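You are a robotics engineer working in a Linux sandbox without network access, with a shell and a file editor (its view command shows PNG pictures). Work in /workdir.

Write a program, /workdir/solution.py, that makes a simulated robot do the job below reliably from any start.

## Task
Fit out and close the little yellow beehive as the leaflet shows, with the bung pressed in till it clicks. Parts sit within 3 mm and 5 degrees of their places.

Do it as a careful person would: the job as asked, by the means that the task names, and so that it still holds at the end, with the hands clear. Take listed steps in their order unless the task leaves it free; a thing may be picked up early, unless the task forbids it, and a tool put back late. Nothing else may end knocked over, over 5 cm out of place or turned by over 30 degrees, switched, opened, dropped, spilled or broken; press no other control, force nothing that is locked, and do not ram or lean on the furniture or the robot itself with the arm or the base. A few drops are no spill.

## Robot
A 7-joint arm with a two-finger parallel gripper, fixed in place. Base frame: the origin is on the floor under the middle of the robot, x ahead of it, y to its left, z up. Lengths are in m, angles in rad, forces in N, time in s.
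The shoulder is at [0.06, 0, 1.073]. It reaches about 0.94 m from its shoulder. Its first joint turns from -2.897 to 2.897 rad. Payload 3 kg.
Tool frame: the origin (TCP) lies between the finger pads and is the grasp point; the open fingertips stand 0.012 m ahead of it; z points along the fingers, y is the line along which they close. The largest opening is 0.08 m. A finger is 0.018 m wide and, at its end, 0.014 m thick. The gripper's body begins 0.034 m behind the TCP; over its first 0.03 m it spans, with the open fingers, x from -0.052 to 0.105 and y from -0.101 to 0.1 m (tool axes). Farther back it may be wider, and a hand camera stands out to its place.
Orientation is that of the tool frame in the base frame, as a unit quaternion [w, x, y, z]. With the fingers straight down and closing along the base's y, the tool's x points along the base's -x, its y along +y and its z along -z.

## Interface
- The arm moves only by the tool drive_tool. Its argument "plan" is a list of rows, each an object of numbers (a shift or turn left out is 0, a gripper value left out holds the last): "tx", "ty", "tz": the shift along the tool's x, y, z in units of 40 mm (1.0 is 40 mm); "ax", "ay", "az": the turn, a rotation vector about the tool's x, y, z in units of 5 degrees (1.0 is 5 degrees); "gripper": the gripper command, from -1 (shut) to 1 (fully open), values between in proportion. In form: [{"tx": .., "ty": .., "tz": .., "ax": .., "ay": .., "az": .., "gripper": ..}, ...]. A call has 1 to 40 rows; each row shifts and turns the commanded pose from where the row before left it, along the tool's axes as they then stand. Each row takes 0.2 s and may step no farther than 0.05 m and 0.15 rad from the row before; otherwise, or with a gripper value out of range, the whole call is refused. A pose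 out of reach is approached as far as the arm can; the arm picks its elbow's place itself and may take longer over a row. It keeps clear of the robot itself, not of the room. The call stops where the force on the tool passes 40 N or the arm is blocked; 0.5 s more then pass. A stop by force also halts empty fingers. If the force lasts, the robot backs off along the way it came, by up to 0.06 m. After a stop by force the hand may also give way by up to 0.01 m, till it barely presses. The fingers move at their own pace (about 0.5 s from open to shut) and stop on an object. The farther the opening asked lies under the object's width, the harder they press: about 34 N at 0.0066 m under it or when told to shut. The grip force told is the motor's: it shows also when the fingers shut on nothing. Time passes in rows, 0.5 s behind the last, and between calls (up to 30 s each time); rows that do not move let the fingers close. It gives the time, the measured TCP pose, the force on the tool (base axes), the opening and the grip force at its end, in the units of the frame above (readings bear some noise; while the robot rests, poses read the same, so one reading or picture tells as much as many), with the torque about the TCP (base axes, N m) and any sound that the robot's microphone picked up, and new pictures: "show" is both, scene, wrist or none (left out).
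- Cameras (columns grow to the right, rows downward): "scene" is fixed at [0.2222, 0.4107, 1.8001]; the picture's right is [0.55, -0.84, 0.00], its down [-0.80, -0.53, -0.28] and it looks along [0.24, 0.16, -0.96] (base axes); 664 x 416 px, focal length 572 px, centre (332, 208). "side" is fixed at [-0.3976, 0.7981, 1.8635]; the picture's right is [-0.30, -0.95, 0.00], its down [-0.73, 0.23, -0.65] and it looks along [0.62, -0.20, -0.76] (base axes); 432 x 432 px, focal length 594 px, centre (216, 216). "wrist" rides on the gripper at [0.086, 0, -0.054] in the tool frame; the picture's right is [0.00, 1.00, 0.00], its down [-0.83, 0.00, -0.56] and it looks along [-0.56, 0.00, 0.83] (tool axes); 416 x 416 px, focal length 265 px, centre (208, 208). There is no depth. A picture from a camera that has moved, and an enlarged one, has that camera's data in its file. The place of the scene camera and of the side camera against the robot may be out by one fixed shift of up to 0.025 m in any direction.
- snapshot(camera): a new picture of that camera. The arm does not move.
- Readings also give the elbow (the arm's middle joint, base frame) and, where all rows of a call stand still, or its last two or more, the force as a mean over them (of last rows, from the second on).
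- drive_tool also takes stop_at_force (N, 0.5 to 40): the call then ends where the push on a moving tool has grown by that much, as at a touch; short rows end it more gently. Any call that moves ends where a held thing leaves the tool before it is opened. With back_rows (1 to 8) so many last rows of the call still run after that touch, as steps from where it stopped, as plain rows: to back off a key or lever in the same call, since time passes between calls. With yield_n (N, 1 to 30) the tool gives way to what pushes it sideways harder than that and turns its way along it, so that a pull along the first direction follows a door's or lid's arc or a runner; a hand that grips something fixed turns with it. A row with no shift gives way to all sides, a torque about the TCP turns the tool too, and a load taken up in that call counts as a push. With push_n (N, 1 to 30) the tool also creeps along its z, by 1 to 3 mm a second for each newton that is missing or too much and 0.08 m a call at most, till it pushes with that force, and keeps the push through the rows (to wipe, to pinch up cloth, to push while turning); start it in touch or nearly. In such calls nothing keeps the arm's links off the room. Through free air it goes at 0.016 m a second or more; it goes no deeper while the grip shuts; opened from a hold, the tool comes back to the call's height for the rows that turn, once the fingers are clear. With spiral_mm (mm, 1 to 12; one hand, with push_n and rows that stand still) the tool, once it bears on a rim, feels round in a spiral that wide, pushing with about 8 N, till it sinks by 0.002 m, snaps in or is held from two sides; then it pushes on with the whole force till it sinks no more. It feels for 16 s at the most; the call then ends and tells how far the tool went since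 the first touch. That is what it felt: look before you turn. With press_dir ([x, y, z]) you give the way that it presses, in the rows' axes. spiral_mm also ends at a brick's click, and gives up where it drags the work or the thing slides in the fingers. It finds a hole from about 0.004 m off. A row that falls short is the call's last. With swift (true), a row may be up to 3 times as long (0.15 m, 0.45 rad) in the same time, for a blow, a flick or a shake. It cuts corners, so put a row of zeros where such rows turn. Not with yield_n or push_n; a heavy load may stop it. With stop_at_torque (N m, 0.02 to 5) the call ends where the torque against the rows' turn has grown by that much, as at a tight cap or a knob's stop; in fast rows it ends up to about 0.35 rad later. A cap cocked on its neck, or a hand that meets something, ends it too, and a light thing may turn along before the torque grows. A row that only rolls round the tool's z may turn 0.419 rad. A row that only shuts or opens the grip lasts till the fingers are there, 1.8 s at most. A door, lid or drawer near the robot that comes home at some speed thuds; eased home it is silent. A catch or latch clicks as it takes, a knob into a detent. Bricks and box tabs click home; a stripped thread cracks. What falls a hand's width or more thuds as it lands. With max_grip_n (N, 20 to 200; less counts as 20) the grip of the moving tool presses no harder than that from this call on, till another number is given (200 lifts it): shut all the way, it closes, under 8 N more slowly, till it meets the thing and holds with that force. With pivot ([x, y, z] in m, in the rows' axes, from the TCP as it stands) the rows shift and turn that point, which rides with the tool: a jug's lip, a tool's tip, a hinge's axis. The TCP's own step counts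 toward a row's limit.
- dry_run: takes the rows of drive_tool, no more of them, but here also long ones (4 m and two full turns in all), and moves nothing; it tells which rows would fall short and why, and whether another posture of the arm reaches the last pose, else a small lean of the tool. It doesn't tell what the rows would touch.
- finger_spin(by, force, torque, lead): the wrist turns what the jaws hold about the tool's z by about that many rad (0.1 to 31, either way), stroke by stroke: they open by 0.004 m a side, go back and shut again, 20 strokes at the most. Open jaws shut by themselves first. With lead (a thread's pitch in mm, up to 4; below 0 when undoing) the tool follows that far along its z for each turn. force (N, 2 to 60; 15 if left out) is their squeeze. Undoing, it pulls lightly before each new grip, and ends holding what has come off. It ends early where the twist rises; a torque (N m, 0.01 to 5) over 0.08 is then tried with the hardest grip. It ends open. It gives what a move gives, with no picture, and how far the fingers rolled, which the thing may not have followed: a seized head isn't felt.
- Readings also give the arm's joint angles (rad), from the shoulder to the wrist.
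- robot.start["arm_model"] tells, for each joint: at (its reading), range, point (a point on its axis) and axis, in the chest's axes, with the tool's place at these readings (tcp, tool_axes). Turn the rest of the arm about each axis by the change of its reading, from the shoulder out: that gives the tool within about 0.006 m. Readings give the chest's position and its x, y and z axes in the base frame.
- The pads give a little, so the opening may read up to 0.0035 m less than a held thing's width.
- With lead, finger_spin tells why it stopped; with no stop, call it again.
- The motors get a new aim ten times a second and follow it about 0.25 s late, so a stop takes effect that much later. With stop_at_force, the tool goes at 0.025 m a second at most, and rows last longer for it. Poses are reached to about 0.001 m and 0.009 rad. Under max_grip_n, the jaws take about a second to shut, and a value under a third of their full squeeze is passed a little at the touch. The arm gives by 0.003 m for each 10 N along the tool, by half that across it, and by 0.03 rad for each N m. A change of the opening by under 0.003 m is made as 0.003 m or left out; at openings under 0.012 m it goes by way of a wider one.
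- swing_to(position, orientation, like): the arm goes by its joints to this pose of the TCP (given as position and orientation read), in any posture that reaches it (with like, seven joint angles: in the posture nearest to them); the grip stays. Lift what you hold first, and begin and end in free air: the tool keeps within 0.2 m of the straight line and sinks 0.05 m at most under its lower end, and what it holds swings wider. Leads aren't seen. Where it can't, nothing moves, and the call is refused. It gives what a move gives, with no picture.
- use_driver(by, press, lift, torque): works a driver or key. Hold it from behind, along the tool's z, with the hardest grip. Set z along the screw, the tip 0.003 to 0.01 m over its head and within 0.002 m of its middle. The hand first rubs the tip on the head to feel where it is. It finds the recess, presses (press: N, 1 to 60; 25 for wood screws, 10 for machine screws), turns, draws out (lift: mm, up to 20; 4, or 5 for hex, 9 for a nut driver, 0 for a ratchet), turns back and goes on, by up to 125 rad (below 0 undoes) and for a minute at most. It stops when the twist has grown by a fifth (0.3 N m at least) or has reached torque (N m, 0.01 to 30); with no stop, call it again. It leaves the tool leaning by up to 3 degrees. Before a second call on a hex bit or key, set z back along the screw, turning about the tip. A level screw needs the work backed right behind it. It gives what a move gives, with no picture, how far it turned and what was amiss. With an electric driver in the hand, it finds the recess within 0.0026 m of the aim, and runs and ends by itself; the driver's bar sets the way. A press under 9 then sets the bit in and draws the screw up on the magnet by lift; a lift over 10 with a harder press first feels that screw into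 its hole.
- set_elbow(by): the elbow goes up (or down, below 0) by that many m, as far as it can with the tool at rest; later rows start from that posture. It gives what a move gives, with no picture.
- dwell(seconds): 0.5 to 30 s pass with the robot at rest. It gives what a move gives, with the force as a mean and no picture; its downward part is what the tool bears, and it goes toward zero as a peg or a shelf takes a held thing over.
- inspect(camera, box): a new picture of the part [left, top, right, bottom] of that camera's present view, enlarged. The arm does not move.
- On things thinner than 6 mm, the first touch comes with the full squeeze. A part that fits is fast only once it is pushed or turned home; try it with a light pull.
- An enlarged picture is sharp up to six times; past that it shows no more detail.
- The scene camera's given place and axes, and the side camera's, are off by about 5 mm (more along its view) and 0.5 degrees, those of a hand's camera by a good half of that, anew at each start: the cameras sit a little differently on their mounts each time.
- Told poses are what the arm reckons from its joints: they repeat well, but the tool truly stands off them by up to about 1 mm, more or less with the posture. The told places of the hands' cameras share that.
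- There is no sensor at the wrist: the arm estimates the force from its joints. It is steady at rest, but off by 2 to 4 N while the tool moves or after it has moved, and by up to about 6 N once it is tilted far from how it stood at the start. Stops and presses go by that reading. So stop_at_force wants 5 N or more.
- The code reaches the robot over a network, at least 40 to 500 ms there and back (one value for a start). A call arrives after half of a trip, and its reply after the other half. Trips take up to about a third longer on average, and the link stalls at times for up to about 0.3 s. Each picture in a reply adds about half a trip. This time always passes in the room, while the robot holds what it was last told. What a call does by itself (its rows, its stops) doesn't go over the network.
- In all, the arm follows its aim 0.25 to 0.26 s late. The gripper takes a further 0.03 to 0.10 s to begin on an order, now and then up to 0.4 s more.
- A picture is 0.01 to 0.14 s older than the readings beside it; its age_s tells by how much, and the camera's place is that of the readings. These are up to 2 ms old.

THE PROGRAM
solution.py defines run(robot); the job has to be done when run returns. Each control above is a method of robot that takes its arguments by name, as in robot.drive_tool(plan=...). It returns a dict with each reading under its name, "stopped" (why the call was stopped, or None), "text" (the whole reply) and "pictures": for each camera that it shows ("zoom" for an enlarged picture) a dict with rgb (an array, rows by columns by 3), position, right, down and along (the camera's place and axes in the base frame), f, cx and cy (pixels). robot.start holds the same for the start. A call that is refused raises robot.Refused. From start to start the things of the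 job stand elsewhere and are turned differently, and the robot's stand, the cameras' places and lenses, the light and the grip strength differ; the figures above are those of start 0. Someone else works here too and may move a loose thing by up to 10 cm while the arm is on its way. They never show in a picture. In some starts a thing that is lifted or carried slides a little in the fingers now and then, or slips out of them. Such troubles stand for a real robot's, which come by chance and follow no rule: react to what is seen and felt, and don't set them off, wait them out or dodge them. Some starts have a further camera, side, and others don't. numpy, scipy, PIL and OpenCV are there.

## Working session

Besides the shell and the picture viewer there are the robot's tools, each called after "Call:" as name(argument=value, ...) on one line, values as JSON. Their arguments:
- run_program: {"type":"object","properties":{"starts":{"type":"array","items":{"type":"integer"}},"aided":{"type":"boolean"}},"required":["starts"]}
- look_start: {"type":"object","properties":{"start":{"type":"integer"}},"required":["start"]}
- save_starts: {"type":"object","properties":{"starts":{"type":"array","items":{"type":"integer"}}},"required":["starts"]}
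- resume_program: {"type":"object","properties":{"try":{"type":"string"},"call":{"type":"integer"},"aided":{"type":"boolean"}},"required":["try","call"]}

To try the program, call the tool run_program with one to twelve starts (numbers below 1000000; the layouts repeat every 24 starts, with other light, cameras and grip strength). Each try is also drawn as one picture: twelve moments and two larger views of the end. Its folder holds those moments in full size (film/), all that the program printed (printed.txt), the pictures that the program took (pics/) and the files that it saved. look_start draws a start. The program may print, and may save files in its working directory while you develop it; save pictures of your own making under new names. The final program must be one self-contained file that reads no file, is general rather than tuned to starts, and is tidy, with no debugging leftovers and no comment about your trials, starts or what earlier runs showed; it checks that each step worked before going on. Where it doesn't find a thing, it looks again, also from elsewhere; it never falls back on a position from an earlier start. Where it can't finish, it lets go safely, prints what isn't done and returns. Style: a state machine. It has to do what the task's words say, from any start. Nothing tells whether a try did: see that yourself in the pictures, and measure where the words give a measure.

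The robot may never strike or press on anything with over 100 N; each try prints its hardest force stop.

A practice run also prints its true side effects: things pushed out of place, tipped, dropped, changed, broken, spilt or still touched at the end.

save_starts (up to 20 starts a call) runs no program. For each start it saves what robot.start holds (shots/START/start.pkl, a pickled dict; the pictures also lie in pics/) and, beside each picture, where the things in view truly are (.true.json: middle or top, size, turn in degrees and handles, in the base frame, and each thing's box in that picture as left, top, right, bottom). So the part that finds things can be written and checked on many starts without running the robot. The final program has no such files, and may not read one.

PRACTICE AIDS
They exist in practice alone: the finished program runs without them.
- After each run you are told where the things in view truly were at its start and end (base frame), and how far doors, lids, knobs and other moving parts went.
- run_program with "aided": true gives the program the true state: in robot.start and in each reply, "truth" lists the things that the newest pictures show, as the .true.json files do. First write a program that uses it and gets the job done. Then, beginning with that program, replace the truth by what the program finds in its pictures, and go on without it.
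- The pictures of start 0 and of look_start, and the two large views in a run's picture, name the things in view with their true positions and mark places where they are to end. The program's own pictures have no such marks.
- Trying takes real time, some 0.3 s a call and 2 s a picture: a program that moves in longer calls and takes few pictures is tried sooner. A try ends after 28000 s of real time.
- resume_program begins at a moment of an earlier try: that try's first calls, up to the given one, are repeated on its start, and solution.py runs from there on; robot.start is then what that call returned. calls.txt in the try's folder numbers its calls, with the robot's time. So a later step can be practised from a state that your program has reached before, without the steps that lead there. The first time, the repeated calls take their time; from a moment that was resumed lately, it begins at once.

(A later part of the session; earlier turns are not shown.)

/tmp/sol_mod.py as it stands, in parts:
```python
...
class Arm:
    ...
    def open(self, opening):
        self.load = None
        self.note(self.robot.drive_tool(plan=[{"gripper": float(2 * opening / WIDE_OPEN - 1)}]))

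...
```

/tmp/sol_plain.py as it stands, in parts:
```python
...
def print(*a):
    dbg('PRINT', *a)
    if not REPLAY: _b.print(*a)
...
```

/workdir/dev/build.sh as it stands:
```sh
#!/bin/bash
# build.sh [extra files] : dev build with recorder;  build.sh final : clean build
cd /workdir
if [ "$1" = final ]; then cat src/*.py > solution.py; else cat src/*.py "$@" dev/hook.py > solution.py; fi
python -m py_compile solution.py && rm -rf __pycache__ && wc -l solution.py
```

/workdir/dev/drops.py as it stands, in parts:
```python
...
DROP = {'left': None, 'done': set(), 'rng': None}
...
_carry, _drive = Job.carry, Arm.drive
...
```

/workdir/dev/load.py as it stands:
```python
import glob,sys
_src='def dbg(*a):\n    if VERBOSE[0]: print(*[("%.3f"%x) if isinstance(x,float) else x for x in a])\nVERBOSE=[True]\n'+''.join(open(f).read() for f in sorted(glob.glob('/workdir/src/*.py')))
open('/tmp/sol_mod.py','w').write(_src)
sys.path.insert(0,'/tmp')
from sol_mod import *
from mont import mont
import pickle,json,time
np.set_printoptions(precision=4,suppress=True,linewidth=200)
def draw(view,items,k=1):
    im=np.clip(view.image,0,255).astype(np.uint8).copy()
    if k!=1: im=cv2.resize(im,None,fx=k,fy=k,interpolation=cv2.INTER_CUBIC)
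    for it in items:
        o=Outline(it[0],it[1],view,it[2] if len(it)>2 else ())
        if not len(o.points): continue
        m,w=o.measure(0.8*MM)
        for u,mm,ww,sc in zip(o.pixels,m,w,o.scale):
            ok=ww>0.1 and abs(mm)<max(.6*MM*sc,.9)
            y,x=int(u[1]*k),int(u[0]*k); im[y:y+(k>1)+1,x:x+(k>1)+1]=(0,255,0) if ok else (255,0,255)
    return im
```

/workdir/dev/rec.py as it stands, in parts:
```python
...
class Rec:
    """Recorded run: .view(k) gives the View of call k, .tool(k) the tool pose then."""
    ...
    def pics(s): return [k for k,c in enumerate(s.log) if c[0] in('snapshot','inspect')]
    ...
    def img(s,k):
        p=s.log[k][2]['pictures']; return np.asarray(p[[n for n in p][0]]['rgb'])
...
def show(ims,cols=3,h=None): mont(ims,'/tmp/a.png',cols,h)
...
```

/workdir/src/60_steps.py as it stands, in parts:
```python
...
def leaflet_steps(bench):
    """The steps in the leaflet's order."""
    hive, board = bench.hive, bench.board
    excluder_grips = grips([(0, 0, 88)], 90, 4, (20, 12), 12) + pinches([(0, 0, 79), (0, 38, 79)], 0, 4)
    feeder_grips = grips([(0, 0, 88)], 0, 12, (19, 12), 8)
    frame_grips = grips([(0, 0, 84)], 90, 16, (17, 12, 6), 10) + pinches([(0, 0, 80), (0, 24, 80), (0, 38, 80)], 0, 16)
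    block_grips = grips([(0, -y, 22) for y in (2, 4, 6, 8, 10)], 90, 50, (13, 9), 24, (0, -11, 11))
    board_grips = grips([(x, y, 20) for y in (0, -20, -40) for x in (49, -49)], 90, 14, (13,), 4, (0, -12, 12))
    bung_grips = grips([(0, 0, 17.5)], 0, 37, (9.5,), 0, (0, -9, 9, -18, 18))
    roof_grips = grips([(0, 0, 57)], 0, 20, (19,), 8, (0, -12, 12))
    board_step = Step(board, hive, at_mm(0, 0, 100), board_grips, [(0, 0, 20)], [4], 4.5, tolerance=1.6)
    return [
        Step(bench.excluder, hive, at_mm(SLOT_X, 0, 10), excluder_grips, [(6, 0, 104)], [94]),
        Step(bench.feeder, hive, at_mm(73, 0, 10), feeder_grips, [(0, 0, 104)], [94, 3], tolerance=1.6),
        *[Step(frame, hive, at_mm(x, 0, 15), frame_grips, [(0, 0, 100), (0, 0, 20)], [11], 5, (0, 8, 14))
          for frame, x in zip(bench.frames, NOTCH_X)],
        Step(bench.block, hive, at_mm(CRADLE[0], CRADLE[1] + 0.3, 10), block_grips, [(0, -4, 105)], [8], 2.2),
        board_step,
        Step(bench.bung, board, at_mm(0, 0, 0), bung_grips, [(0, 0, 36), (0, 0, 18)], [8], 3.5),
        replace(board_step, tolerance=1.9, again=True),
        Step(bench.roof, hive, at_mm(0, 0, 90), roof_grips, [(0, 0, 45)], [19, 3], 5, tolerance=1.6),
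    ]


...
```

```bash
cd /workdir/dev; cat drops.py; cat ../src/35_lost.py; python ev.py 02 03 2>/dev/null | grep SLIPPED | cut -c1-200
```

```text
import random as _random
DROP = {'left': None, 'done': set(), 'rng': None}
DROP_ONLY = None
_carry, _drive = Job.carry, Arm.drive
def _carry2(self):
    if DROP['rng'] is None: DROP['rng'] = _random.Random(int(self.arm.mount[0, 3] * 1e9))
    name = self.part.name
    if name not in DROP['done'] and not self.todo[0].aside and (DROP_ONLY is None or any(w in name for w in DROP_ONLY)):
        DROP['done'].add(name)
        there = self.over_seat(self.plan.step.halts[0])
        d = (there - self.arm.aim)[:3, 3]
        DROP['left'] = DROP['rng'].uniform(0.15, 0.98) * (np.linalg.norm(d[:2]) + abs(d[2]))
    try: return _carry(self)
    finally: DROP['left'] = None
def _drive2(self, poses, **options):
    if DROP['left'] is not None and self.load:
        for k, (A, B) in enumerate(zip([self.aim] + poses, poses)):
            DROP['left'] -= np.linalg.norm((A - B)[:3, 3])
            if DROP['left'] < 0:
                DROP['left'] = None
                _drive(self, poses[:k + 1], **options)
                self.open(max(self.width + 4 * MM, 13 * MM)); dbg('INDUCED!')
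                self.shut()
                raise Slipped
    return _drive(self, poses, **options)
Job.carry, Arm.drive = _carry2, _drive2


# ----------------------------------------------------------------------------
# A lost part: it lies where the pictures have changed, in any posture
# ----------------------------------------------------------------------------

TUMBLED = MM_DEG * [10, 10, 10, 15, 15, 15]
QUARTER_TURNS = Rotation.create_group("O").as_matrix()


class Backdrop:
    """How far away the known things are in each pixel of a view."""

    def __init__(self, view, solids):
        self.view = view
        pixels = np.indices(view.size[::-1])[::-1].transpose(1, 2, 0) + 0.5
        rays = np.dstack([(pixels - view.centre) / view.f, np.ones(pixels.shape[:2])]) @ view.camera[:3, :3].T
        self.rays = rays / np.linalg.norm(rays, axis=2, keepdims=True)
        self.depth = np.float32(np.minimum([cast(view.eye, row, [*solids, *view.cover]) for row in self.rays], 3))

    def locate(self, points):
        """The points' pixels, and whether they lie in the picture with nothing known before them."""
        pixels = self.view.project(points)
        inside = ((pixels > 2) & (pixels < self.view.size - 2)).all(-1)
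        return pixels, inside & (sample(self.depth, pixels) > np.linalg.norm(points - self.view.eye, axis=-1) - 6 * MM)


class Traces(Backdrop):
    """Two views from one place as evidence, pixel by pixel, for (up to 1) or against (below 0) the lost part."""

    def __init__(self, before, after, solids, former):
        super().__init__(after, solids)
        old, new = sample(before.image, before.project(after.eye + self.rays * self.depth[..., None])), after.image
        near = np.ones((3, 3), np.uint8)
        change = np.linalg.norm(new - np.clip(new, cv2.erode(old, near), cv2.dilate(old, near)), axis=2)
        changed = 1 - np.exp(-(change / (5 + 2 * np.percentile(change, 70))) ** 2)
        dimming = (new * old).sum(2) / ((old * old).sum(2) + 1)
        shadow = (dimming < 1) * np.exp(-(np.linalg.norm(new - dimming[..., None] * old, axis=2) / 9) ** 2)
        was_there = cast(after.eye, self.rays, [former]) < self.depth
        evidence = np.where(was_there, 0.25 * (1 - changed), changed * (1.4 - 0.9 * shadow) - 0.4)
        self.evidence = cv2.GaussianBlur(np.float32(evidence), (0, 0), 1.2)

    def at(self, points):
        pixels, seen = self.locate(points)
        return seen * sample(self.evidence, pixels)


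class Marks(Backdrop):
    """The edges in a close view that no known thing accounts for, sorted by the way they run."""

    WAYS, SHARPNESS = 12, (9.0, 6.0, 4.0, 2.5, 1.6)

    def __init__(self, view, bench):
        super().__init__(view, bench.solids(exact=True))
        known = np.zeros(view.size[::-1], np.uint8)
        for thing in bench.things:
            if thing.pose is not None and thing is not bench.leaflet:
                outline = Outline(thing.shape, thing.pose, view, bench.around(thing, exact=True))
                half = outline.tangents * outline.scale[:, None] * 2 * MM
                cv2.polylines(known, np.int32(np.stack([outline.pixels - half, outline.pixels + half], 1)), False, 1, 2)
        marked = (np.linalg.norm(view.edges, axis=2) > 0.35) & (known == 0)
        way = np.arctan2(view.edges[..., 1], view.edges[..., 0]) / 2 + np.pi / 2
        runs = np.dstack([np.cos(way), np.sin(way)]) @ view.camera[:3, :2].T
        self.marked, self.planes = marked, np.cross(self.rays, runs)
        gaps = [cv2.distanceTransform(np.uint8(~marked | (np.abs(wrap(way - k * np.pi / self.WAYS, np.pi)) > 13 * DEG)),
                                      cv2.DIST_L2, 3) for k in range(self.WAYS)]
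        hits = [[np.exp(-(np.minimum(gap, 99) / width) ** 2) for gap in gaps] for width in self.SHARPNESS]
        self.evidence = np.float16([[hit - cv2.blur(hit, (70, 70)) - 0.1 for hit in level] for level in hits])

    def at(self, points, directions, level):
        """How much better than by chance a mark runs in each direction at each point."""
        pixels, seen = self.locate(points)
        along = self.view.project(points + MM * directions) - pixels
        way = np.round(np.arctan2(along[..., 1], along[..., 0]) * self.WAYS / np.pi).astype(int) % self.WAYS
        return seen * self.evidence[(level, way, *self.cells(pixels))]

    def cells(self, pixels):
        return tuple(np.moveaxis(np.clip(pixels, 0, self.view.size - 1).astype(int), -1, 0)[::-1])

    def crossings(self, other, middle, radius):
        """Points and directions of the edges near `middle` that would explain a mark in this view and one in the other."""
        way = middle - self.view.eye
        near = np.argwhere(self.marked & (np.linalg.norm(np.cross(self.rays, way), axis=2) < radius))
        near = tuple(near[::len(near) // 1500 + 1].T)
        depths = np.linalg.norm(way) + np.arange(-radius, radius, MM)
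        points = self.view.eye + self.rays[near][:, None] * depths[:, None]
        pixels, seen = other.locate(points)
        directions = np.cross(self.planes[near][:, None], other.planes[other.cells(pixels)])
        length = np.linalg.norm(directions, axis=2)
        keep = seen & other.marked[other.cells(pixels)] & (length > 0.25)
        return np.c_[points[keep], directions[keep] / length[keep, None]]


class Hunt:
    """The search for the pose in which a shape covers the traces, rests on what is known and fits the marks.

    Poses are handled in batches: rotations, and the places of the shape's middle.
    """

    CELL, SPAN = 2 * MM, 0.6

    def __init__(self, shape, traces, bench, expected, seed=1):
        self.shape, self.traces, self.bench = shape, traces, bench
        self.random = np.random.default_rng(seed)
        points, areas = shape.skin()
        self.points = np.vstack([points, shape.hull.reshape(-1, 3)]) - shape.middle
        self.areas = np.vstack([areas, 0 * shape.hull.reshape(-1, 3)]) * 4 / np.linalg.norm(areas, axis=1).sum()
        self.some_edges = self.random.permutation(len(shape.points))[:130]
        self.corner = bench.table.pose[:2, 3] - self.SPAN
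        line = np.arange(self.CELL / 2, 2 * self.SPAN, self.CELL)
        sky = np.dstack([*np.meshgrid(self.corner[0] + line, self.corner[1] + line), np.full((len(line),) * 2, 3.0)])
        solids = [solid for solid in bench.solids(exact=True) if solid[1] is not LEAFLET.hull]
        ground = np.float32([3 - cast(row, np.array([0, 0, -1.0]), solids) for row in sky])
        self.low, self.high = (morph(ground, np.ones((3, 3))) for morph in (cv2.erode, cv2.dilate))
        spots = np.array([spot for spot in sky[::4, ::4].reshape(-1, 3) if bench.on_table(spot[None], -0.1)])
        self.places = np.array([spots * [1, 1, 0] + [0, 0, bench.floor + z] for z in np.arange(0.005, 0.16, 0.01)])
        self.expected = expected + [max((raised(T, -fall) for fall in np.arange(0, 0.2, 3 * MM)), key=self.rate)
                                    for T in expected]
        self.seats = expected

    def merit(self, rotations, middles):
        points = self.points @ rotations.transpose(0, 2, 1) + middles[:, None]
        areas = self.areas @ rotations.transpose(0, 2, 1)
        covered = 0
        for traces in self.traces:
            rays = traces.view.eye - points
            facing = np.maximum((areas * rays).sum(2), 0) / np.linalg.norm(rays, axis=2)
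            covered = covered + (facing * traces.at(points)).sum(1) / len(self.traces)
        cells = (points[..., :2] - self.corner) / self.CELL
        sunk = np.clip((sample(self.low, cells) - points[..., 2] - 2 * MM) / (8 * MM), 0, 1).mean(1)
        afloat = np.maximum((points[..., 2] - sample(self.high, cells)).min(1) - 5 * MM, 0)
        buried = np.maximum(self.bench.floor - 3 * MM - points[..., 2].min(1), 0)
        return covered - 2 * sunk - afloat / 0.05 - buried / 0.02

    def likeness(self, rotations, middles, marks, level):
        """How well the edges that face each view lie on its marks."""
        shape, turned = self.shape, rotations.transpose(0, 2, 1)
        points = (shape.points[self.some_edges] - shape.middle) @ turned + middles[:, None]
        directions, total = shape.tangents[self.some_edges] @ turned, 0
        for mark in marks:
            rays = (mark.view.eye - points) @ rotations
            facing = (rays[:, :, None] * shape.faces[self.some_edges]).sum(3).max(2) > 0
            total = total + (facing * mark.at(points, directions, level)).mean(1) / len(marks)
        return total

    def batch(self, poses):
        return np.array(poses)[:, :3, :3], np.array([apply(T, self.shape.middle) for T in poses])

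    def rate(self, T):
        return self.merit(*self.batch([T]))[0]

    def evolve(self, rotations, middles, reach, marks=(), trust=1.0):
        """The best pose and its score after some rounds of keeping the best ones and shaking them less and less.

        `trust` says how much the traces count beside the marks.
        """
        for count in range(10):
            scores = self.merit(rotations, middles)
            if marks:
                scores = 0.3 * np.minimum(scores, trust * scores) + 2 * self.likeness(rotations, middles, marks, count // 2)
            best = np.repeat(np.argsort(-scores)[:len(middles) // 12], 12)
            shakes = self.random.normal(size=(len(best), 6)) * reach * 0.75 ** count
            shakes[::12] = 0
            middles = middles[best] + shakes[:, :3] * (0.1 * self.shape.radius + 2 * MM)
            rotations = Rotation.from_rotvec(shakes[:, 3:] * 15 * DEG).as_matrix() @ rotations[best]
        return pose(rotations[0], middles[0]) @ shift(*-self.shape.middle), scores.max()

    def round_about(self, T, reach, count, marks=()):
        """The same, starting from poses scattered round T."""
        shakes = self.random.normal(size=(count, 6)) * reach * self.random.random((count, 1))
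        return self.evolve(Rotation.from_rotvec(shakes[:, 3:] * 20 * DEG).as_matrix() @ T[:3, :3],
                           apply(T, self.shape.middle) + shakes[:, :3] * (0.2 * self.shape.radius + 4 * MM), reach / 2, marks)

    def along_marks(self, middle, marks, count=4800):
        """The same, several times over, starting from poses with an edge of the shape on one that the views agree on."""
        shape, pairs = self.shape, itertools.permutations(marks, 2)
        edges = np.vstack([np.zeros((0, 6))] + [a.crossings(b, middle, 1.5 * shape.radius) for a, b in pairs])
        stretches = edges[:, None, :3] + edges[:, None, 3:] * np.linspace(-0.15, 0.15, 5)[:, None] * shape.radius
        agreed = sum(np.sqrt(np.maximum(mark.at(stretches, edges[:, None, 3:], -2).mean(1), 0)) for mark in marks)
        edges = edges[np.argsort(-agreed)[:6000]]
        room = np.min([distance(edges[:, :3], *solid) for solid in self.bench.solids(exact=True)], axis=0)
        edges = edges[room > 3.5 * MM][:300]
        for _ in range(8 if len(edges) else 0):
            found, own = self.random.choice(edges, count), self.random.integers(len(shape.points), size=count)
            found[:, 3:] *= self.random.choice([-1, 1], (count, 1))
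            rotations = self.rolled(found[:, 3:]) @ self.rolled(shape.tangents[own]).transpose(0, 2, 1)
            middles = found[:, :3] - np.einsum("nij,nj->ni", rotations, shape.points[own] - shape.middle)
            best = np.argsort(-self.likeness(rotations, middles, marks, 1))[:count // 6]
            yield self.evolve(rotations[best], middles[best], 0.6, marks, 0.3)

    def rolled(self, directions):
        """Rotations that take x to these directions, each with a roll of its own."""
        sides = np.cross(directions, self.random.normal(size=directions.shape))
        sides /= np.linalg.norm(sides, axis=1, keepdims=True)
        return np.dstack([directions, sides, np.cross(directions, sides)])

    def turned(self, T):
        """The shape in all its quarter turns about its middle at T."""
        return self.distinct([T @ pose(R, self.shape.middle - R @ self.shape.middle) for R in QUARTER_TURNS])

    def distinct(self, poses):
        kept = []
        for T in poses:
            if all(strayed(self.shape, nearest_turn(self.shape.alike(T), P), P) > 0.2 * self.shape.radius for P in kept):
                kept.append(T)
        return kept

    def rule_out(self, point):
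        self.expected = [T for T in self.expected if np.linalg.norm(apply(T, self.shape.middle) - point) > self.shape.radius]
        for traces in self.traces:
            radius = self.shape.radius * traces.view.f / np.linalg.norm(point - traces.view.eye)
            cv2.circle(traces.evidence, traces.view.project(point).astype(int).tolist(), int(radius), -0.4, -1)

    def guesses(self, count=3600):
        """Likely poses at the likeliest place, the best first."""
        chance = np.prod([np.maximum(traces.at(self.places), -0.01) + 0.011 for traces in self.traces], axis=0).ravel()
        found = [self.round_about(T, 1, 240) for T in self.expected]
        for level in (False, True):
            rotations = Rotation.from_quat(self.random.normal(size=(count, 4)) * ([0, 0, 1, 1] if level else 1)).as_matrix()
            found.append(self.evolve(rotations @ QUARTER_TURNS[self.random.integers(24, size=count)],
                                     self.random.choice(self.places.reshape(-1, 3), count, p=chance / chance.sum()), 1.3))
        found += [self.round_about(T, 1, 120) for T in self.turned(max(found, key=second)[0])]
        poses = self.distinct([T for T, _ in sorted(found, key=second, reverse=True)])[:8] + self.expected
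        middles = self.batch(poses)[1]
        return [T for T, middle in zip(poses, middles) if np.linalg.norm(middle - middles[0]) < self.shape.radius + 0.02]

    def squared(self, T):
        """The pose turned about the shape's middle till a side of it is level."""
        up = T[2, :3] * (np.abs(T[2, :3]) == np.abs(T[2, :3]).max())
        return nudged(T, shift(*apply(T, self.shape.middle)), [0, 0, 0, *np.cross(T[:3, :3] @ unit(up), (0, 0, 1))])

    def doubt(self, T):
        """What speaks against a pose whatever the pictures show."""
        if any(strayed(self.shape, nearest_turn(self.shape.alike(T), P), P) < 6 * MM for P in self.seats):
            return -0.15
        overlap = -Obstacles(self.bench.solids(exact=True)).clearance(T, self.shape.hull)
        return np.clip(overlap / (10 * MM) - 0.15, 0, 0.4) + 0.1 * (lean_of(T) > 110 * DEG)

    def settle(self, guesses, views):
        """The pose near the guesses that close views bear out best, with its support."""
        shape, others = self.shape, self.bench.around(exact=True)
        marks = [Marks(view, self.bench) for view in views]
        found = [self.round_about(T, 1, 360, marks) for T in guesses + self.turned(guesses[0])]
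        found += self.along_marks(apply(guesses[0], shape.middle), marks)
        found += [self.round_about(T, 0.7, 240, marks) for T in self.turned(max(found, key=second)[0])]
        poses = self.distinct([T for T, _ in sorted(found, key=second, reverse=True)])[:6]
        results = []
        for T, spread in [(T, TUMBLED) for T in poses] + [(self.squared(T), ANYWHERE) for T in poses + guesses]:
            T = fit(shape, fit(shape, T, views, spread, 3 * MM, others=others), views, spread, 1.5 * MM, others=others)
            backing = support_aloft(shape, T, views, others, 0.7 * MM, 0.08 * len(shape.points) * len(views))
            likeness = self.likeness(*self.batch([T]), marks, -1)[0]
            results.append((backing + likeness + 0.3 * self.rate(T) - self.doubt(T), T, backing))
            dbg('   cand', results[-1][0], backing, likeness, self.rate(T), self.doubt(T), np.round(apply(T, shape.middle), 3), round(lean_of(T) / DEG))
        return max(results, key=first)[1:]
020_start28 902 BAD 0.3 1.3 1.4 1.2 0.3 0.9 0.7 1.0 1.0 306.9/5 INSERT FAILED@373 INSERT FAILED@389 INSERT FAILED@405 INSERT FAILED@412 SLIPPED@484 FOUND!@501 SEARCH@512 FOUND!@527 SLIPPED@602 FOUND!@
020_start34 277 BAD 1.1 1.0 115.3 147.6 180.6 213.9 269.9/72 409.6/48 337.3 330.2/5 HELD1@47 REVIEW excluder holder@65 thud@132 SLIPPED@132 FOUND!@147 FOUND!@158 FOUND!@172 SEARCH@172 FOUND!@186 FOUND
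026_start24 64 BAD 101.6/52 239.4/6 180.6/5 213.4/5 246.6/5 279.9/5 401.4/37 283.5/2 397.3 330.9 thud@45 INDUCED!@45 SLIPPED@46 FOUND!@61 PRINT@61
026_start26 220 BAD 1.2 1.0 110.3/178 142.6/178 175.6/178 208.9/178 354.8/61 279.0/4 330.3 320.6/2 INDUCED!@89 SLIPPED@90 FOUND!@104 INDUCED!@201 SLIPPED@202 FOUND!@217 PRINT@217
026_start33 126 BAD 188.3/90 175.3/85 168.1 199.5 231.6 264.2 308.3/7 290.2 429.5 290.3/2 thud@41 INDUCED!@41 SLIPPED@42 FOUND!@57 FOUND!@64 FOUND!@70 FOUND!@83 FOUND!@89 FOUND!@96 FOUND!@110 FOUND!@1
026_start35 150 BAD 1.3 327.9/25 145.9/6 177.1/6 209.3/6 241.9/6 381.6/65 304.6 384.5 316.8 INDUCED!@79 SLIPPED@80 FOUND!@94 UNREACHED!@115 BLOCKED@115 UNREACHED!@117 BLOCKED@117 UNREACHED!@118 UNREAC
032_start36 149 BAD 0.8 1.0 108.7/18 142.4/18 176.2/18 210.1/18 111.1/29 259.8 403.0 335.2 thud@132 SLIPPED@132 FOUND!@146 PRINT@146
032_start39 342 BAD 1.3 61.0/43 167.0 198.9 231.4 264.3 104.0/6 301.4 413.7 327.9/5 INSERT FAILED@99 HELD1@115 INSERT FAILED@115 HELD1@129 INSERT FAILED@129 HELD1@145 INSERT FAILED@145 HELD1@161 INSER
033_start36 260 BAD 0.3 1.0 68.0 34.0 0.3 0.7 111.1/29 259.8 403.0 335.2 SLIPPED@234 FOUND!@250 FOUND!@257 PRINT@257
033_start39 614 OK  0.8 1.0 0.3 0.8 1.1 0.3 0.7 1.9 1.9 0.9 thud@79 SLIPPED@79 FOUND!@94 UNREACHED!@337 SEARCH@337 UNREACHED!@351 SEARCH@351 UNREACHED!@352 BLOCKED@352 SEARCH@353 UNREACHED!@367 SEARCH
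034_start4 673 OK  0.8 1.0 0.7 0.3 0.8 1.1 1.2 0.8 0.8 0.9 HELD1@239 SLIPPED@286 FOUND!@301 FOUND!@343 SEARCH@425 INSERT FAILED@496 INSERT FAILED@512
035_start57 526 OK  1.2 0.7 0.3 1.1 1.1 1.1 0.7 1.3 1.3 1.4 HELD1@48 HELD1@228 SLIPPED@280 FOUND!@297 FOUND!@305 HELD1@454
```

```bash
cd /workdir; python - <<'EOF'
p='dev/drops.py'; s=open(p).read()
s=s.replace("""        DROP['done'].add(name)
""","""        DROP['done'].add(name)
        if DROP['rng'].random() > next((v for k, v in ODDS.items() if k in name), 0): return _carry(self)
""").replace("DROP_ONLY = None\n","DROP_ONLY = None\nODDS = {'feeder': 0.3, 'frame ': 0.25, 'block': 0.6, 'board': 0.6, 'bung': 0.6, 'roof': 0.6}\n")
open(p,'w').write(s)
EOF
sed -i 's/CRADLE\[1\] + 0.3, 10/CRADLE[1] + 0.6, 10/' src/60_steps.py; dev/build.sh dev/drops.py
```

```text
2345 solution.py
```

Call:
run_program(starts=[48,50,51,52,59,60,61,62], aided=true)

```text
start 48: the program ran to its end; ended at 2382 s after 1023 calls; force stops 0; side effects: none; picture: runs/036_start48/film.png
truly, at the start (base frame, m): comb frame middle [0.63, 0.496, 0.797], turned -40.0 degrees; comb frame middle [0.666, 0.465, 0.797], turned -40.0 degrees; comb frame middle [0.702, 0.435, 0.797], turned -40.0 degrees; comb frame middle [0.738, 0.404, 0.797], turned -40.0 degrees; queen excluder middle [0.501, 0.398, 0.789], turned -42.0 degrees; bee feeder middle [0.539, 0.309, 0.784], turned -51.0 degrees; entrance block middle [0.663, 0.28, 0.751], turned 172.0 degrees; crown board middle [0.305, 0.816, 0.75], turned -43.0 degrees; hive roof middle [0.169, 0.736, 0.768], turned -44.0 degrees; feed hole bung middle [0.586, 0.236, 0.749], turned -123.0 degrees
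truly, at the end (base frame, m): comb frame middle [0.399, 0.655, 0.797], turned -45.0 degrees; comb frame middle [0.423, 0.631, 0.797], turned -45.0 degrees; comb frame middle [0.447, 0.607, 0.797], turned -45.0 degrees; comb frame middle [0.472, 0.583, 0.797], turned -45.0 degrees; queen excluder middle [0.487, 0.565, 0.794], turned -45.0 degrees; bee feeder middle [0.507, 0.547, 0.794], turned -45.0 degrees; entrance block middle [0.383, 0.568, 0.761], turned 135.0 degrees; crown board middle [0.455, 0.598, 0.85], turned -45.0 degrees; hive roof middle [0.455, 0.599, 0.858], turned -45.0 degrees; feed hole bung middle [0.455, 0.598, 0.849], turned -60.0 degrees; mating hive body middle [0.443, 0.586, 0.79], turned -45.0 degrees; excluder holder middle [0.503, 0.395, 0.751], turned -41.0 degrees; beehive leaflet middle [0.625, 0.766, 0.873], turned -45.0 degrees; frame holder middle [0.684, 0.45, 0.79], turned -40.0 degrees

start 50: the program ran to its end; ended at 1114 s after 551 calls; force stops 0; side effects: none; picture: runs/036_start50/film.png
truly, at the start (base frame, m): comb frame middle [0.656, 0.488, 0.797], turned -47.0 degrees; comb frame middle [0.688, 0.453, 0.797], turned -47.0 degrees; comb frame middle [0.72, 0.419, 0.797], turned -47.0 degrees; comb frame middle [0.752, 0.385, 0.797], turned -47.0 degrees; queen excluder middle [0.545, 0.382, 0.789], turned -50.0 degrees; bee feeder middle [0.596, 0.326, 0.784], turned -46.0 degrees; entrance block middle [0.596, 0.224, 0.751], turned 74.0 degrees; crown board middle [0.338, 0.772, 0.75], turned -49.0 degrees; hive roof middle [0.207, 0.678, 0.768], turned -47.0 degrees; feed hole bung middle [0.649, 0.289, 0.749], turned 29.0 degrees; excluder holder middle [0.546, 0.38, 0.751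], turned -50.0 degrees; frame holder middle [0.704, 0.436, 0.79], turned -47.0 degrees; mating hive body middle [0.479, 0.549, 0.79], turned -45.0 degrees
truly, at the end (base frame, m): comb frame middle [0.434, 0.62, 0.797], turned -45.0 degrees; comb frame middle [0.457, 0.595, 0.797], turned -45.0 degrees; comb frame middle [0.482, 0.572, 0.797], turned -45.0 degrees; comb frame middle [0.507, 0.547, 0.797], turned -45.0 degrees; queen excluder middle [0.524, 0.53, 0.794], turned -45.0 degrees; bee feeder middle [0.542, 0.512, 0.794], turned -45.0 degrees; entrance block middle [0.419, 0.533, 0.761], turned 135.0 degrees; crown board middle [0.492, 0.563, 0.85], turned -45.0 degrees; hive roof middle [0.49, 0.563, 0.858], turned -45.0 degrees; mating hive body middle [0.478, 0.55, 0.79], turned -45.0 degrees; excluder holder middle [0.546, 0.38, 0.751], turned -50.0 degrees; beehive leaflet middle [0.66, 0.731, 0.873], turned -45.0 degrees; frame holder middle [0.704, 0.436, 0.79], turned -47.0 degrees

start 51: the program ran to its end; ended at 1475 s after 660 calls; force stops 0; side effects: none; picture: runs/036_start51/film.png
truly, at the start (base frame, m): comb frame middle [0.557, 0.442, 0.797], turned -49.0 degrees; comb frame middle [0.587, 0.407, 0.797], turned -49.0 degrees; comb frame middle [0.618, 0.371, 0.797], turned -49.0 degrees; comb frame middle [0.649, 0.336, 0.797], turned -49.0 degrees; queen excluder middle [0.427, 0.332, 0.789], turned -54.0 degrees; bee feeder middle [0.545, 0.228, 0.784], turned -51.0 degrees; entrance block middle [0.556, 0.157, 0.751], turned 52.0 degrees; crown board middle [0.282, 0.803, 0.75], turned -34.0 degrees; hive roof middle [0.144, 0.637, 0.768], turned -42.0 degrees; feed hole bung middle [0.791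, 0.367, 0.749], turned 115.0 degrees; excluder holder middle [0.429, 0.331, 0.751], turned -54.0 degrees; frame holder middle [0.603, 0.389, 0.79], turned -49.0 degrees; mating hive body middle [0.373, 0.514, 0.79], turned -45.0 degrees
truly, at the end (base frame, m): comb frame middle [0.329, 0.584, 0.797], turned 135.0 degrees; comb frame middle [0.353, 0.56, 0.797], turned -45.0 degrees; comb frame middle [0.377, 0.536, 0.797], turned -45.0 degrees; comb frame middle [0.402, 0.512, 0.797], turned -45.0 degrees; queen excluder middle [0.418, 0.496, 0.794], turned -45.0 degrees; bee feeder middle [0.437, 0.475, 0.794], turned -45.0 degrees; entrance block middle [0.313, 0.497, 0.761], turned 135.0 degrees; crown board middle [0.385, 0.526, 0.85], turned -45.0 degrees; hive roof middle [0.144, 0.637, 0.768], turned -42.0 degrees; feed hole bung middle [0.74, 0.428, 0.749], turned 108.0 degrees; frame holder middle [0.602, 0.389, 0.79], turned -49.0 degrees; beehive leaflet middle [0.616, 0.637, 0.873], turned -45.0 degrees; excluder holder middle [0.428, 0.331, 0.751], turned -54.0 degrees; mating hive body middle [0.373, 0.514, 0.79], turned -45.0 degrees
Not done: bung, crown board, roof

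start 52: the program ran to its end; ended at 274 s after 108 calls; force stops 0; side effects: none; picture: runs/036_start52/film.png
truly, at the start (base frame, m): comb frame middle [0.284, 0.565, 0.797], turned 138.0 degrees; comb frame middle [0.249, 0.597, 0.797], turned 138.0 degrees; comb frame middle [0.214, 0.628, 0.797], turned 138.0 degrees; comb frame middle [0.179, 0.66, 0.797], turned 138.0 degrees; queen excluder middle [0.364, 0.73, 0.789], turned 161.0 degrees; bee feeder middle [0.275, 0.828, 0.784], turned -92.0 degrees; entrance block middle [0.499, 0.622, 0.751], turned 148.0 degrees; crown board middle [0.603, 0.25, 0.75], turned 139.0 degrees; hive roof middle [0.727, 0.356, 0.768], turned 130.0 degrees; feed hole bung middle [0.174, 0.771, 0.749], turned -93.0 degrees; frame holder middle [0.232, 0.613, 0.79], turned 138.0 degrees; beehive leaflet middle [0.259, 0.33, 0.873], turned 135.0 degrees; mating hive body middle [0.441, 0.511, 0.79], turned 135.0 degrees; excluder holder middle [0.362, 0.73, 0.751], turned 161.0 degrees
truly, at the end (base frame, m): comb frame middle [0.284, 0.565, 0.797], turned 138.0 degrees; comb frame middle [0.249, 0.597, 0.797], turned 138.0 degrees; comb frame middle [0.214, 0.628, 0.797], turned 138.0 degrees; comb frame middle [0.179, 0.66, 0.797], turned 138.0 degrees; queen excluder middle [0.395, 0.531, 0.794], turned 135.0 degrees; bee feeder middle [0.348, 0.649, 0.776], turned -108.0 degrees; entrance block middle [0.499, 0.622, 0.751], turned 148.0 degrees; crown board middle [0.603, 0.25, 0.75], turned 139.0 degrees; hive roof middle [0.727, 0.356, 0.768], turned 130.0 degrees; feed hole bung middle [0.174, 0.771, 0.749], turned -93.0 degrees; frame holder middle [0.232, 0.612, 0.79], turned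 138.0 degrees; excluder holder middle [0.362, 0.73, 0.751], turned 162.0 degrees; mating hive body middle [0.44, 0.511, 0.79], turned 135.0 degrees; beehive leaflet middle [0.259, 0.33, 0.873], turned 135.0 degrees
Not done: feeder, comb frame 1, comb frame 2, comb frame 3, comb frame 4, entrance block, crown board, bung, roof

start 59: the program ran to its end; ended at 2925 s after 1004 calls; force stops 0; side effects: none; picture: runs/036_start59/film.png
truly, at the start (base frame, m): comb frame middle [0.645, 0.497, 0.797], turned -50.0 degrees; comb frame middle [0.674, 0.461, 0.797], turned -50.0 degrees; comb frame middle [0.704, 0.425, 0.797], turned -50.0 degrees; comb frame middle [0.734, 0.389, 0.797], turned -50.0 degrees; queen excluder middle [0.52, 0.356, 0.789], turned -28.0 degrees; bee feeder middle [0.588, 0.29, 0.784], turned 152.0 degrees; entrance block middle [0.692, 0.265, 0.751], turned 70.0 degrees; crown board middle [0.331, 0.801, 0.75], turned -46.0 degrees; hive roof middle [0.218, 0.693, 0.768], turned -45.0 degrees; feed hole bung middle [0.791, 0.342, 0.749], turned 57.0 degrees; excluder holder middle [0.521, 0.355, 0.751], turned -28.0 degrees
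truly, at the end (base frame, m): comb frame middle [0.434, 0.619, 0.797], turned -45.0 degrees; comb frame middle [0.459, 0.595, 0.797], turned -45.0 degrees; comb frame middle [0.483, 0.571, 0.797], turned -45.0 degrees; comb frame middle [0.507, 0.547, 0.797], turned -45.0 degrees; queen excluder middle [0.524, 0.529, 0.794], turned -45.0 degrees; bee feeder middle [0.543, 0.51, 0.794], turned -45.0 degrees; entrance block middle [0.557, 0.272, 0.752], turned 172.0 degrees; crown board middle [0.331, 0.801, 0.75], turned -46.0 degrees; hive roof middle [0.218, 0.693, 0.768], turned -45.0 degrees; feed hole bung middle [0.791, 0.342, 0.749], turned 57.0 degrees; excluder holder middle [0.521, 0.355, 0.751], turned -28.0 degrees; frame holder middle [0.689, 0.442, 0.79], turned -50.0 degrees; mating hive body middle [0.479, 0.55, 0.79], turned -45.0 degrees
Not done: entrance block, crown board, bung, roof

start 60: the program ran to its end; ended at 1386 s after 674 calls; force stops 1, the hardest at 40 N; side effects: none; picture: runs/036_start60/film.png
truly, at the start (base frame, m): comb frame middle [0.67, 0.48, 0.797], turned -50.0 degrees; comb frame middle [0.701, 0.445, 0.797], turned -50.0 degrees; comb frame middle [0.731, 0.409, 0.797], turned -50.0 degrees; comb frame middle [0.762, 0.373, 0.797], turned -50.0 degrees; queen excluder middle [0.544, 0.384, 0.789], turned -58.0 degrees; bee feeder middle [0.629, 0.239, 0.784], turned 93.0 degrees; entrance block middle [0.41, 0.421, 0.751], turned 106.0 degrees; crown board middle [0.363, 0.764, 0.75], turned -45.0 degrees; hive roof middle [0.204, 0.708, 0.768], turned -46.0 degrees; feed hole bung middle [0.764, 0.282, 0.749], turned 17.0 degrees; mating hive body middle [0.479, 0.549, 0.79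], turned -45.0 degrees
truly, at the end (base frame, m): comb frame middle [0.434, 0.619, 0.797], turned -45.0 degrees; comb frame middle [0.459, 0.596, 0.797], turned -45.0 degrees; comb frame middle [0.483, 0.571, 0.797], turned -45.0 degrees; comb frame middle [0.507, 0.547, 0.797], turned -45.0 degrees; queen excluder middle [0.524, 0.531, 0.794], turned -45.0 degrees; bee feeder middle [0.543, 0.512, 0.794], turned 135.0 degrees; entrance block middle [0.419, 0.532, 0.761], turned 135.0 degrees; crown board middle [0.491, 0.563, 0.85], turned -45.0 degrees; hive roof middle [0.492, 0.562, 0.858], turned -45.0 degrees; feed hole bung middle [0.491, 0.563, 0.849], turned 17.0 degrees; mating hive body middle [0.479, 0.55, 0.79], turned -45.0 degrees; excluder holder middle [0.545, 0.382, 0.751], turned -58.0 degrees; beehive leaflet middle [0.66, 0.731, 0.873], turned -45.0 degrees; frame holder middle [0.717, 0.426, 0.79], turned -50.0 degrees

start 61: the program ran to its end; ended at 700 s after 336 calls; force stops 0; side effects: none; picture: runs/036_start61/film.png
truly, at the start (base frame, m): comb frame middle [0.56, 0.504, 0.797], turned -50.0 degrees; comb frame middle [0.59, 0.468, 0.797], turned -50.0 degrees; comb frame middle [0.62, 0.432, 0.797], turned -50.0 degrees; comb frame middle [0.65, 0.396, 0.797], turned -50.0 degrees; queen excluder middle [0.453, 0.395, 0.789], turned -51.0 degrees; bee feeder middle [0.53, 0.31, 0.784], turned -54.0 degrees; entrance block middle [0.596, 0.247, 0.751], turned 61.0 degrees; crown board middle [0.232, 0.827, 0.75], turned -45.0 degrees; hive roof middle [0.082, 0.744, 0.768], turned 138.0 degrees; feed hole bung middle [0.706, 0.349, 0.749], turned -173.0 degrees
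truly, at the end (base frame, m): comb frame middle [0.328, 0.655, 0.797], turned -45.0 degrees; comb frame middle [0.353, 0.631, 0.797], turned -45.0 degrees; comb frame middle [0.377, 0.607, 0.797], turned -45.0 degrees; comb frame middle [0.401, 0.582, 0.797], turned -45.0 degrees; queen excluder middle [0.418, 0.565, 0.794], turned -45.0 degrees; bee feeder middle [0.437, 0.547, 0.794], turned -45.0 degrees; entrance block middle [0.52, 0.362, 0.752], turned 116.0 degrees; crown board middle [0.232, 0.827, 0.75], turned -45.0 degrees; hive roof middle [0.082, 0.744, 0.768], turned 138.0 degrees; feed hole bung middle [0.706, 0.349, 0.749], turned -173.0 degrees; frame holder middle [0.605, 0.45, 0.79], turned -50.0 degrees; excluder holder middle [0.454, 0.393, 0.751], turned -51.0 degrees; mating hive body middle [0.373, 0.585, 0.79], turned -45.0 degrees
Not done: entrance block, crown board, bung, roof

start 62: the program ran to its end; ended at 1543 s after 608 calls; force stops 0; side effects: none; picture: runs/036_start62/film.png
truly, at the start (base frame, m): comb frame middle [0.277, 0.566, 0.797], turned 136.0 degrees; comb frame middle [0.243, 0.599, 0.797], turned 136.0 degrees; comb frame middle [0.209, 0.631, 0.797], turned 136.0 degrees; comb frame middle [0.175, 0.664, 0.797], turned 136.0 degrees; queen excluder middle [0.363, 0.688, 0.789], turned 123.0 degrees; bee feeder middle [0.295, 0.783, 0.784], turned 6.0 degrees; entrance block middle [0.082, 0.547, 0.751], turned 168.0 degrees; crown board middle [0.552, 0.17, 0.75], turned -134.0 degrees; hive roof middle [0.705, 0.339, 0.768], turned 142.0 degrees; feed hole bung middle [0.18, 0.766, 0.749], turned -132.0 degrees; beehive leaflet middle [0.259, 0.33, 0.873], turned 135.0 degrees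; mating hive body middle [0.44, 0.511, 0.79], turned 135.0 degrees; frame holder middle [0.226, 0.615, 0.79], turned 136.0 degrees; excluder holder middle [0.362, 0.69, 0.751], turned 123.0 degrees
truly, at the end (base frame, m): comb frame middle [0.485, 0.442, 0.797], turned 135.0 degrees; comb frame middle [0.461, 0.466, 0.797], turned 135.0 degrees; comb frame middle [0.436, 0.49, 0.797], turned 135.0 degrees; comb frame middle [0.412, 0.513, 0.797], turned 135.0 degrees; queen excluder middle [0.394, 0.531, 0.794], turned 135.0 degrees; bee feeder middle [0.376, 0.55, 0.794], turned -45.0 degrees; entrance block middle [0.5, 0.529, 0.761], turned 135.0 degrees; crown board middle [0.429, 0.498, 0.85], turned -45.0 degrees; hive roof middle [0.705, 0.339, 0.768], turned 142.0 degrees; feed hole bung middle [0.261, 0.744, 0.749], turned 86.0 degrees; frame holder middle [0.226, 0.616, 0.79], turned 137.0 degrees; excluder holder middle [0.362, 0.69, 0.751], turned 123.0 degrees; mating hive body middle [0.441, 0.511, 0.79], turned 135.0 degrees; beehive leaflet middle [0.259, 0.329, 0.873], turned 135.0 degrees
Not done: bung, crown board, roof
```

```bash
cd /workdir/dev; cat > /tmp/t.py <<'EOF'
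import glob,re,sys
for d in sorted(glob.glob('/workdir/runs/%s*'%sys.argv[1])):
    txt=open(d+'/log.txt').read(); cur=None; out=[]
    for l in txt.split('\n'):
        m=re.match(r'\[(\d+)\] == (\w+) (.*)',l)
        if m:
            if m[3]!=cur: cur=m[3]; out.append('\n   '+cur+':')
            if m[2] in('SEARCH','SWEEP','MAKE_ROOM','PUT_BACK','GIVE_UP','BACK_OFF'): out.append(m[2]+'@'+m[1])
        m=re.match(r'\[(\d+)\] +(INDUCED|SLIPPED|FOUND|SHOVE|CLEARING|OFFSEAT|INSERT FAILED|UNREACHED|UNWOUND)(.*)',l)
        if m: out.append(m[2][:7]+'@'+m[1]+('(%s,%s)'%(m[3].split()[1][:4],m[3].split()[-1].split('.')[0]) if m[2]=='FOUND' else ''))
        if 'STAGING' in l: out.append('stage')
    print(d.split('/')[-1],' '.join(o for o,n in zip(out,out[1:]+['\n']) if not(o[0]=='\n' and n[0]=='\n'))[:1500])
EOF
cp /tmp/t.py story.py; python story.py 036
```

```text
036_start48 
   queen excluder: OFFSEAT@62 FOUND@78(0.59,0) FOUND@86(0.45,89) FOUND@92(0.41,96) SWEEP@92 FOUND@106(0.51,90) FOUND@113(0.91,0) 
   feeder: INDUCED@141 SLIPPED@142 FOUND@156(0.75,18) 
   comb frame 1: INDUCED@236 SLIPPED@237 FOUND@252(0.85,0) 
   comb frame 2: INDUCED@314 SLIPPED@315 FOUND@332(0.82,0) 
   comb frame 3: INDUCED@392 SLIPPED@393 FOUND@408(0.88,0) 
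   entrance block: INDUCED@515 SLIPPED@516 FOUND@530(0.86,1) MAKE_ROOM@530 CLEARIN@530 
   entrance block: stage UNWOUND@597 
   bung: INDUCED@759 SLIPPED@760 FOUND@774(0.82,1) MAKE_ROOM@774 CLEARIN@774 
   bung: stage UNWOUND@842 
   roof: SEARCH@959 SLIPPED@982
036_start50 
   entrance block: INDUCED@313 SLIPPED@314 FOUND@328(0.66,0) 
   bung: INDUCED@424 SLIPPED@425 FOUND@440(0.76,0) UNWOUND@463
036_start51 
   feeder: INDUCED@83 SLIPPED@84 FOUND@98(0.74,0) 
   comb frame 1: INDUCED@167 SLIPPED@168 FOUND@182(0.81,88) stage FOUND@230(0.79,0) 
   comb frame 3: INDUCED@339 SLIPPED@340 FOUND@354(0.85,88) stage FOUND@398(0.86,11) 
   comb frame 4: INDUCED@463 SLIPPED@464 FOUND@480(0.85,0) 
   entrance block: SEARCH@534 
   bung: INDUCED@642 SLIPPED@643 FOUND@658(0.77,179) MAKE_ROOM@658 GIVE_UP@658
036_start52 
   feeder: INDUCED@89 SLIPPED@90 FOUND@106(0.73,114) MAKE_ROOM@106 GIVE_UP@106
036_start59 
   feeder: INDUCED@82 SLIPPED@83 FOUND@97(0.73,89) MAKE_ROOM@97 CLEARIN@97 
   feeder: stage INSERT @174 INSERT @190 INSERT @206 INSERT @222 FOUND@257(0.82,0) 
   comb frame 2: SLIPPED@404 FOUND@418(0.94,29) 
   comb frame 3: INDUCED@475 SLIPPED@476 FOUND@491(0.87,0) 
   entrance block: INDUCED@599 SLIPPED@600 FOUND@614(0.50,90) FOUND@622(0.29,21) FOUND@628(0.46,99) SWEEP@628 stage SEARCH@682 SEARCH@691 FOUND@709(0.85,90) MAKE_ROOM@709 SHOVE@709 SEARCH@725 FOUND@740(0.83,91) MAKE_ROOM@740 SHOVE@740 SEARCH@754 FOUND@768(0.85,90) MAKE_ROOM@768 SHOVE@768 SEARCH@780 FOUND@794(0.86,90) MAKE_ROOM@794 SHOVE@794 SEARCH@808 FOUND@822(0.84,90) MAKE_ROOM@822 SHOVE@822 SEARCH@834 FOUND@849(0.85,90) MAKE_ROOM@849 SHOVE@849 SEARCH@865 FOUND@880(0.38,27) FOUND@886(0.80,89) MAKE_ROOM@886 SHOVE@886 SEARCH@902 FOUND@916(0.85,90) MAKE_ROOM@916 SHOVE@916 SEARCH@928 FOUND@943(0.84,90) MAKE_ROOM@943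 SHOVE@943 SEARCH@955 FOUND@970(0.85,90) MAKE_ROOM@970 SHOVE@970 SEARCH@982 FOUND@996(0.21,41) FOUND@1002(0.84,90) GIVE_UP@1002
036_start60 
   queen excluder: INSERT @61 INSERT @77 INSERT @95 
   comb frame 2: INDUCED@229 SLIPPED@230 FOUND@246(0.31,58) FOUND@252(0.92,0) 
   entrance block: INDUCED@404 SLIPPED@405 FOUND@419(0.86,0) INSERT @453 
   crown board: OFFSEAT@566 
   roof: INDUCED@620 SLIPPED@621 FOUND@636(0.88,0)
036_start61 
   comb frame 1: SLIPPED@131 FOUND@146(0.89,0) 
   entrance block: INDUCED@318 SLIPPED@319 FOUND@334(0.81,88) MAKE_ROOM@334 GIVE_UP@334
036_start62 
   entrance block: stage SEARCH@284 stage INDUCED@313 SLIPPED@314 FOUND@334(0.67,3) MAKE_ROOM@334 CLEARIN@334 
   entrance block: stage 
   bung: INDUCED@564 SLIPPED@565 FOUND@581(0.67,179) MAKE_ROOM@581 SHOVE@581 SEARCH@593 FOUND@606(0.73,179) MAKE_ROOM@606 GIVE_UP@606
```

```bash
cd /workdir/dev; cat > /tmp/t.py <<'EOF'
from rec import *
ims=[]
for run,k in (('036_start51',658),('036_start52',106),('036_start59',709),('036_start61',334),('036_start62',581),('036_start62',606)):
    r=Rec(run); ps=[p for p in r.pics() if p<=k]
    ims+=[r.img(ps[-4]),r.img(ps[-1])]
show(ims,4,380)
EOF
PYTHONPATH=.:$PYTHONPATH python /tmp/t.py; for a in 036_start51:658 036_start52:106 036_start59:709 036_start61:334 036_start62:581; do r=${a%:*}; k=${a#*:}; grep "^\[$k\] FOUND" ../runs/$r/log.txt | sed 's/  */ /g'; done
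```

```text
[658] FOUND! 0.775 0.437 [319.9 181.6 14.7 173.4 46.3 0.5] middle [0.7397 0.4286 0.747 ] lean 179.259
[106] FOUND! 0.738 0.996 [ 181.2 -86.7 53.7 -110.6 66.5 72.1] middle [0.3476 0.6498 0.7759] lean 114.126
[709] FOUND! 0.853 0.990 [ 303.4 -112. 11.3 41.4 -101.2 -100.6] middle [0.6273 0.279 0.7522] lean 90.271
[334] FOUND! 0.810 0.824 [258.3 -80.8 11.5 -88. 13.9 -15.1] middle [0.5203 0.3629 0.752 ] lean 88.741
[581] FOUND! 0.679 0.741 [270.8 -66.8 16.2 164.8 71.8 0.4] middle [0.2832 0.7366 0.7473] lean 179.709
```

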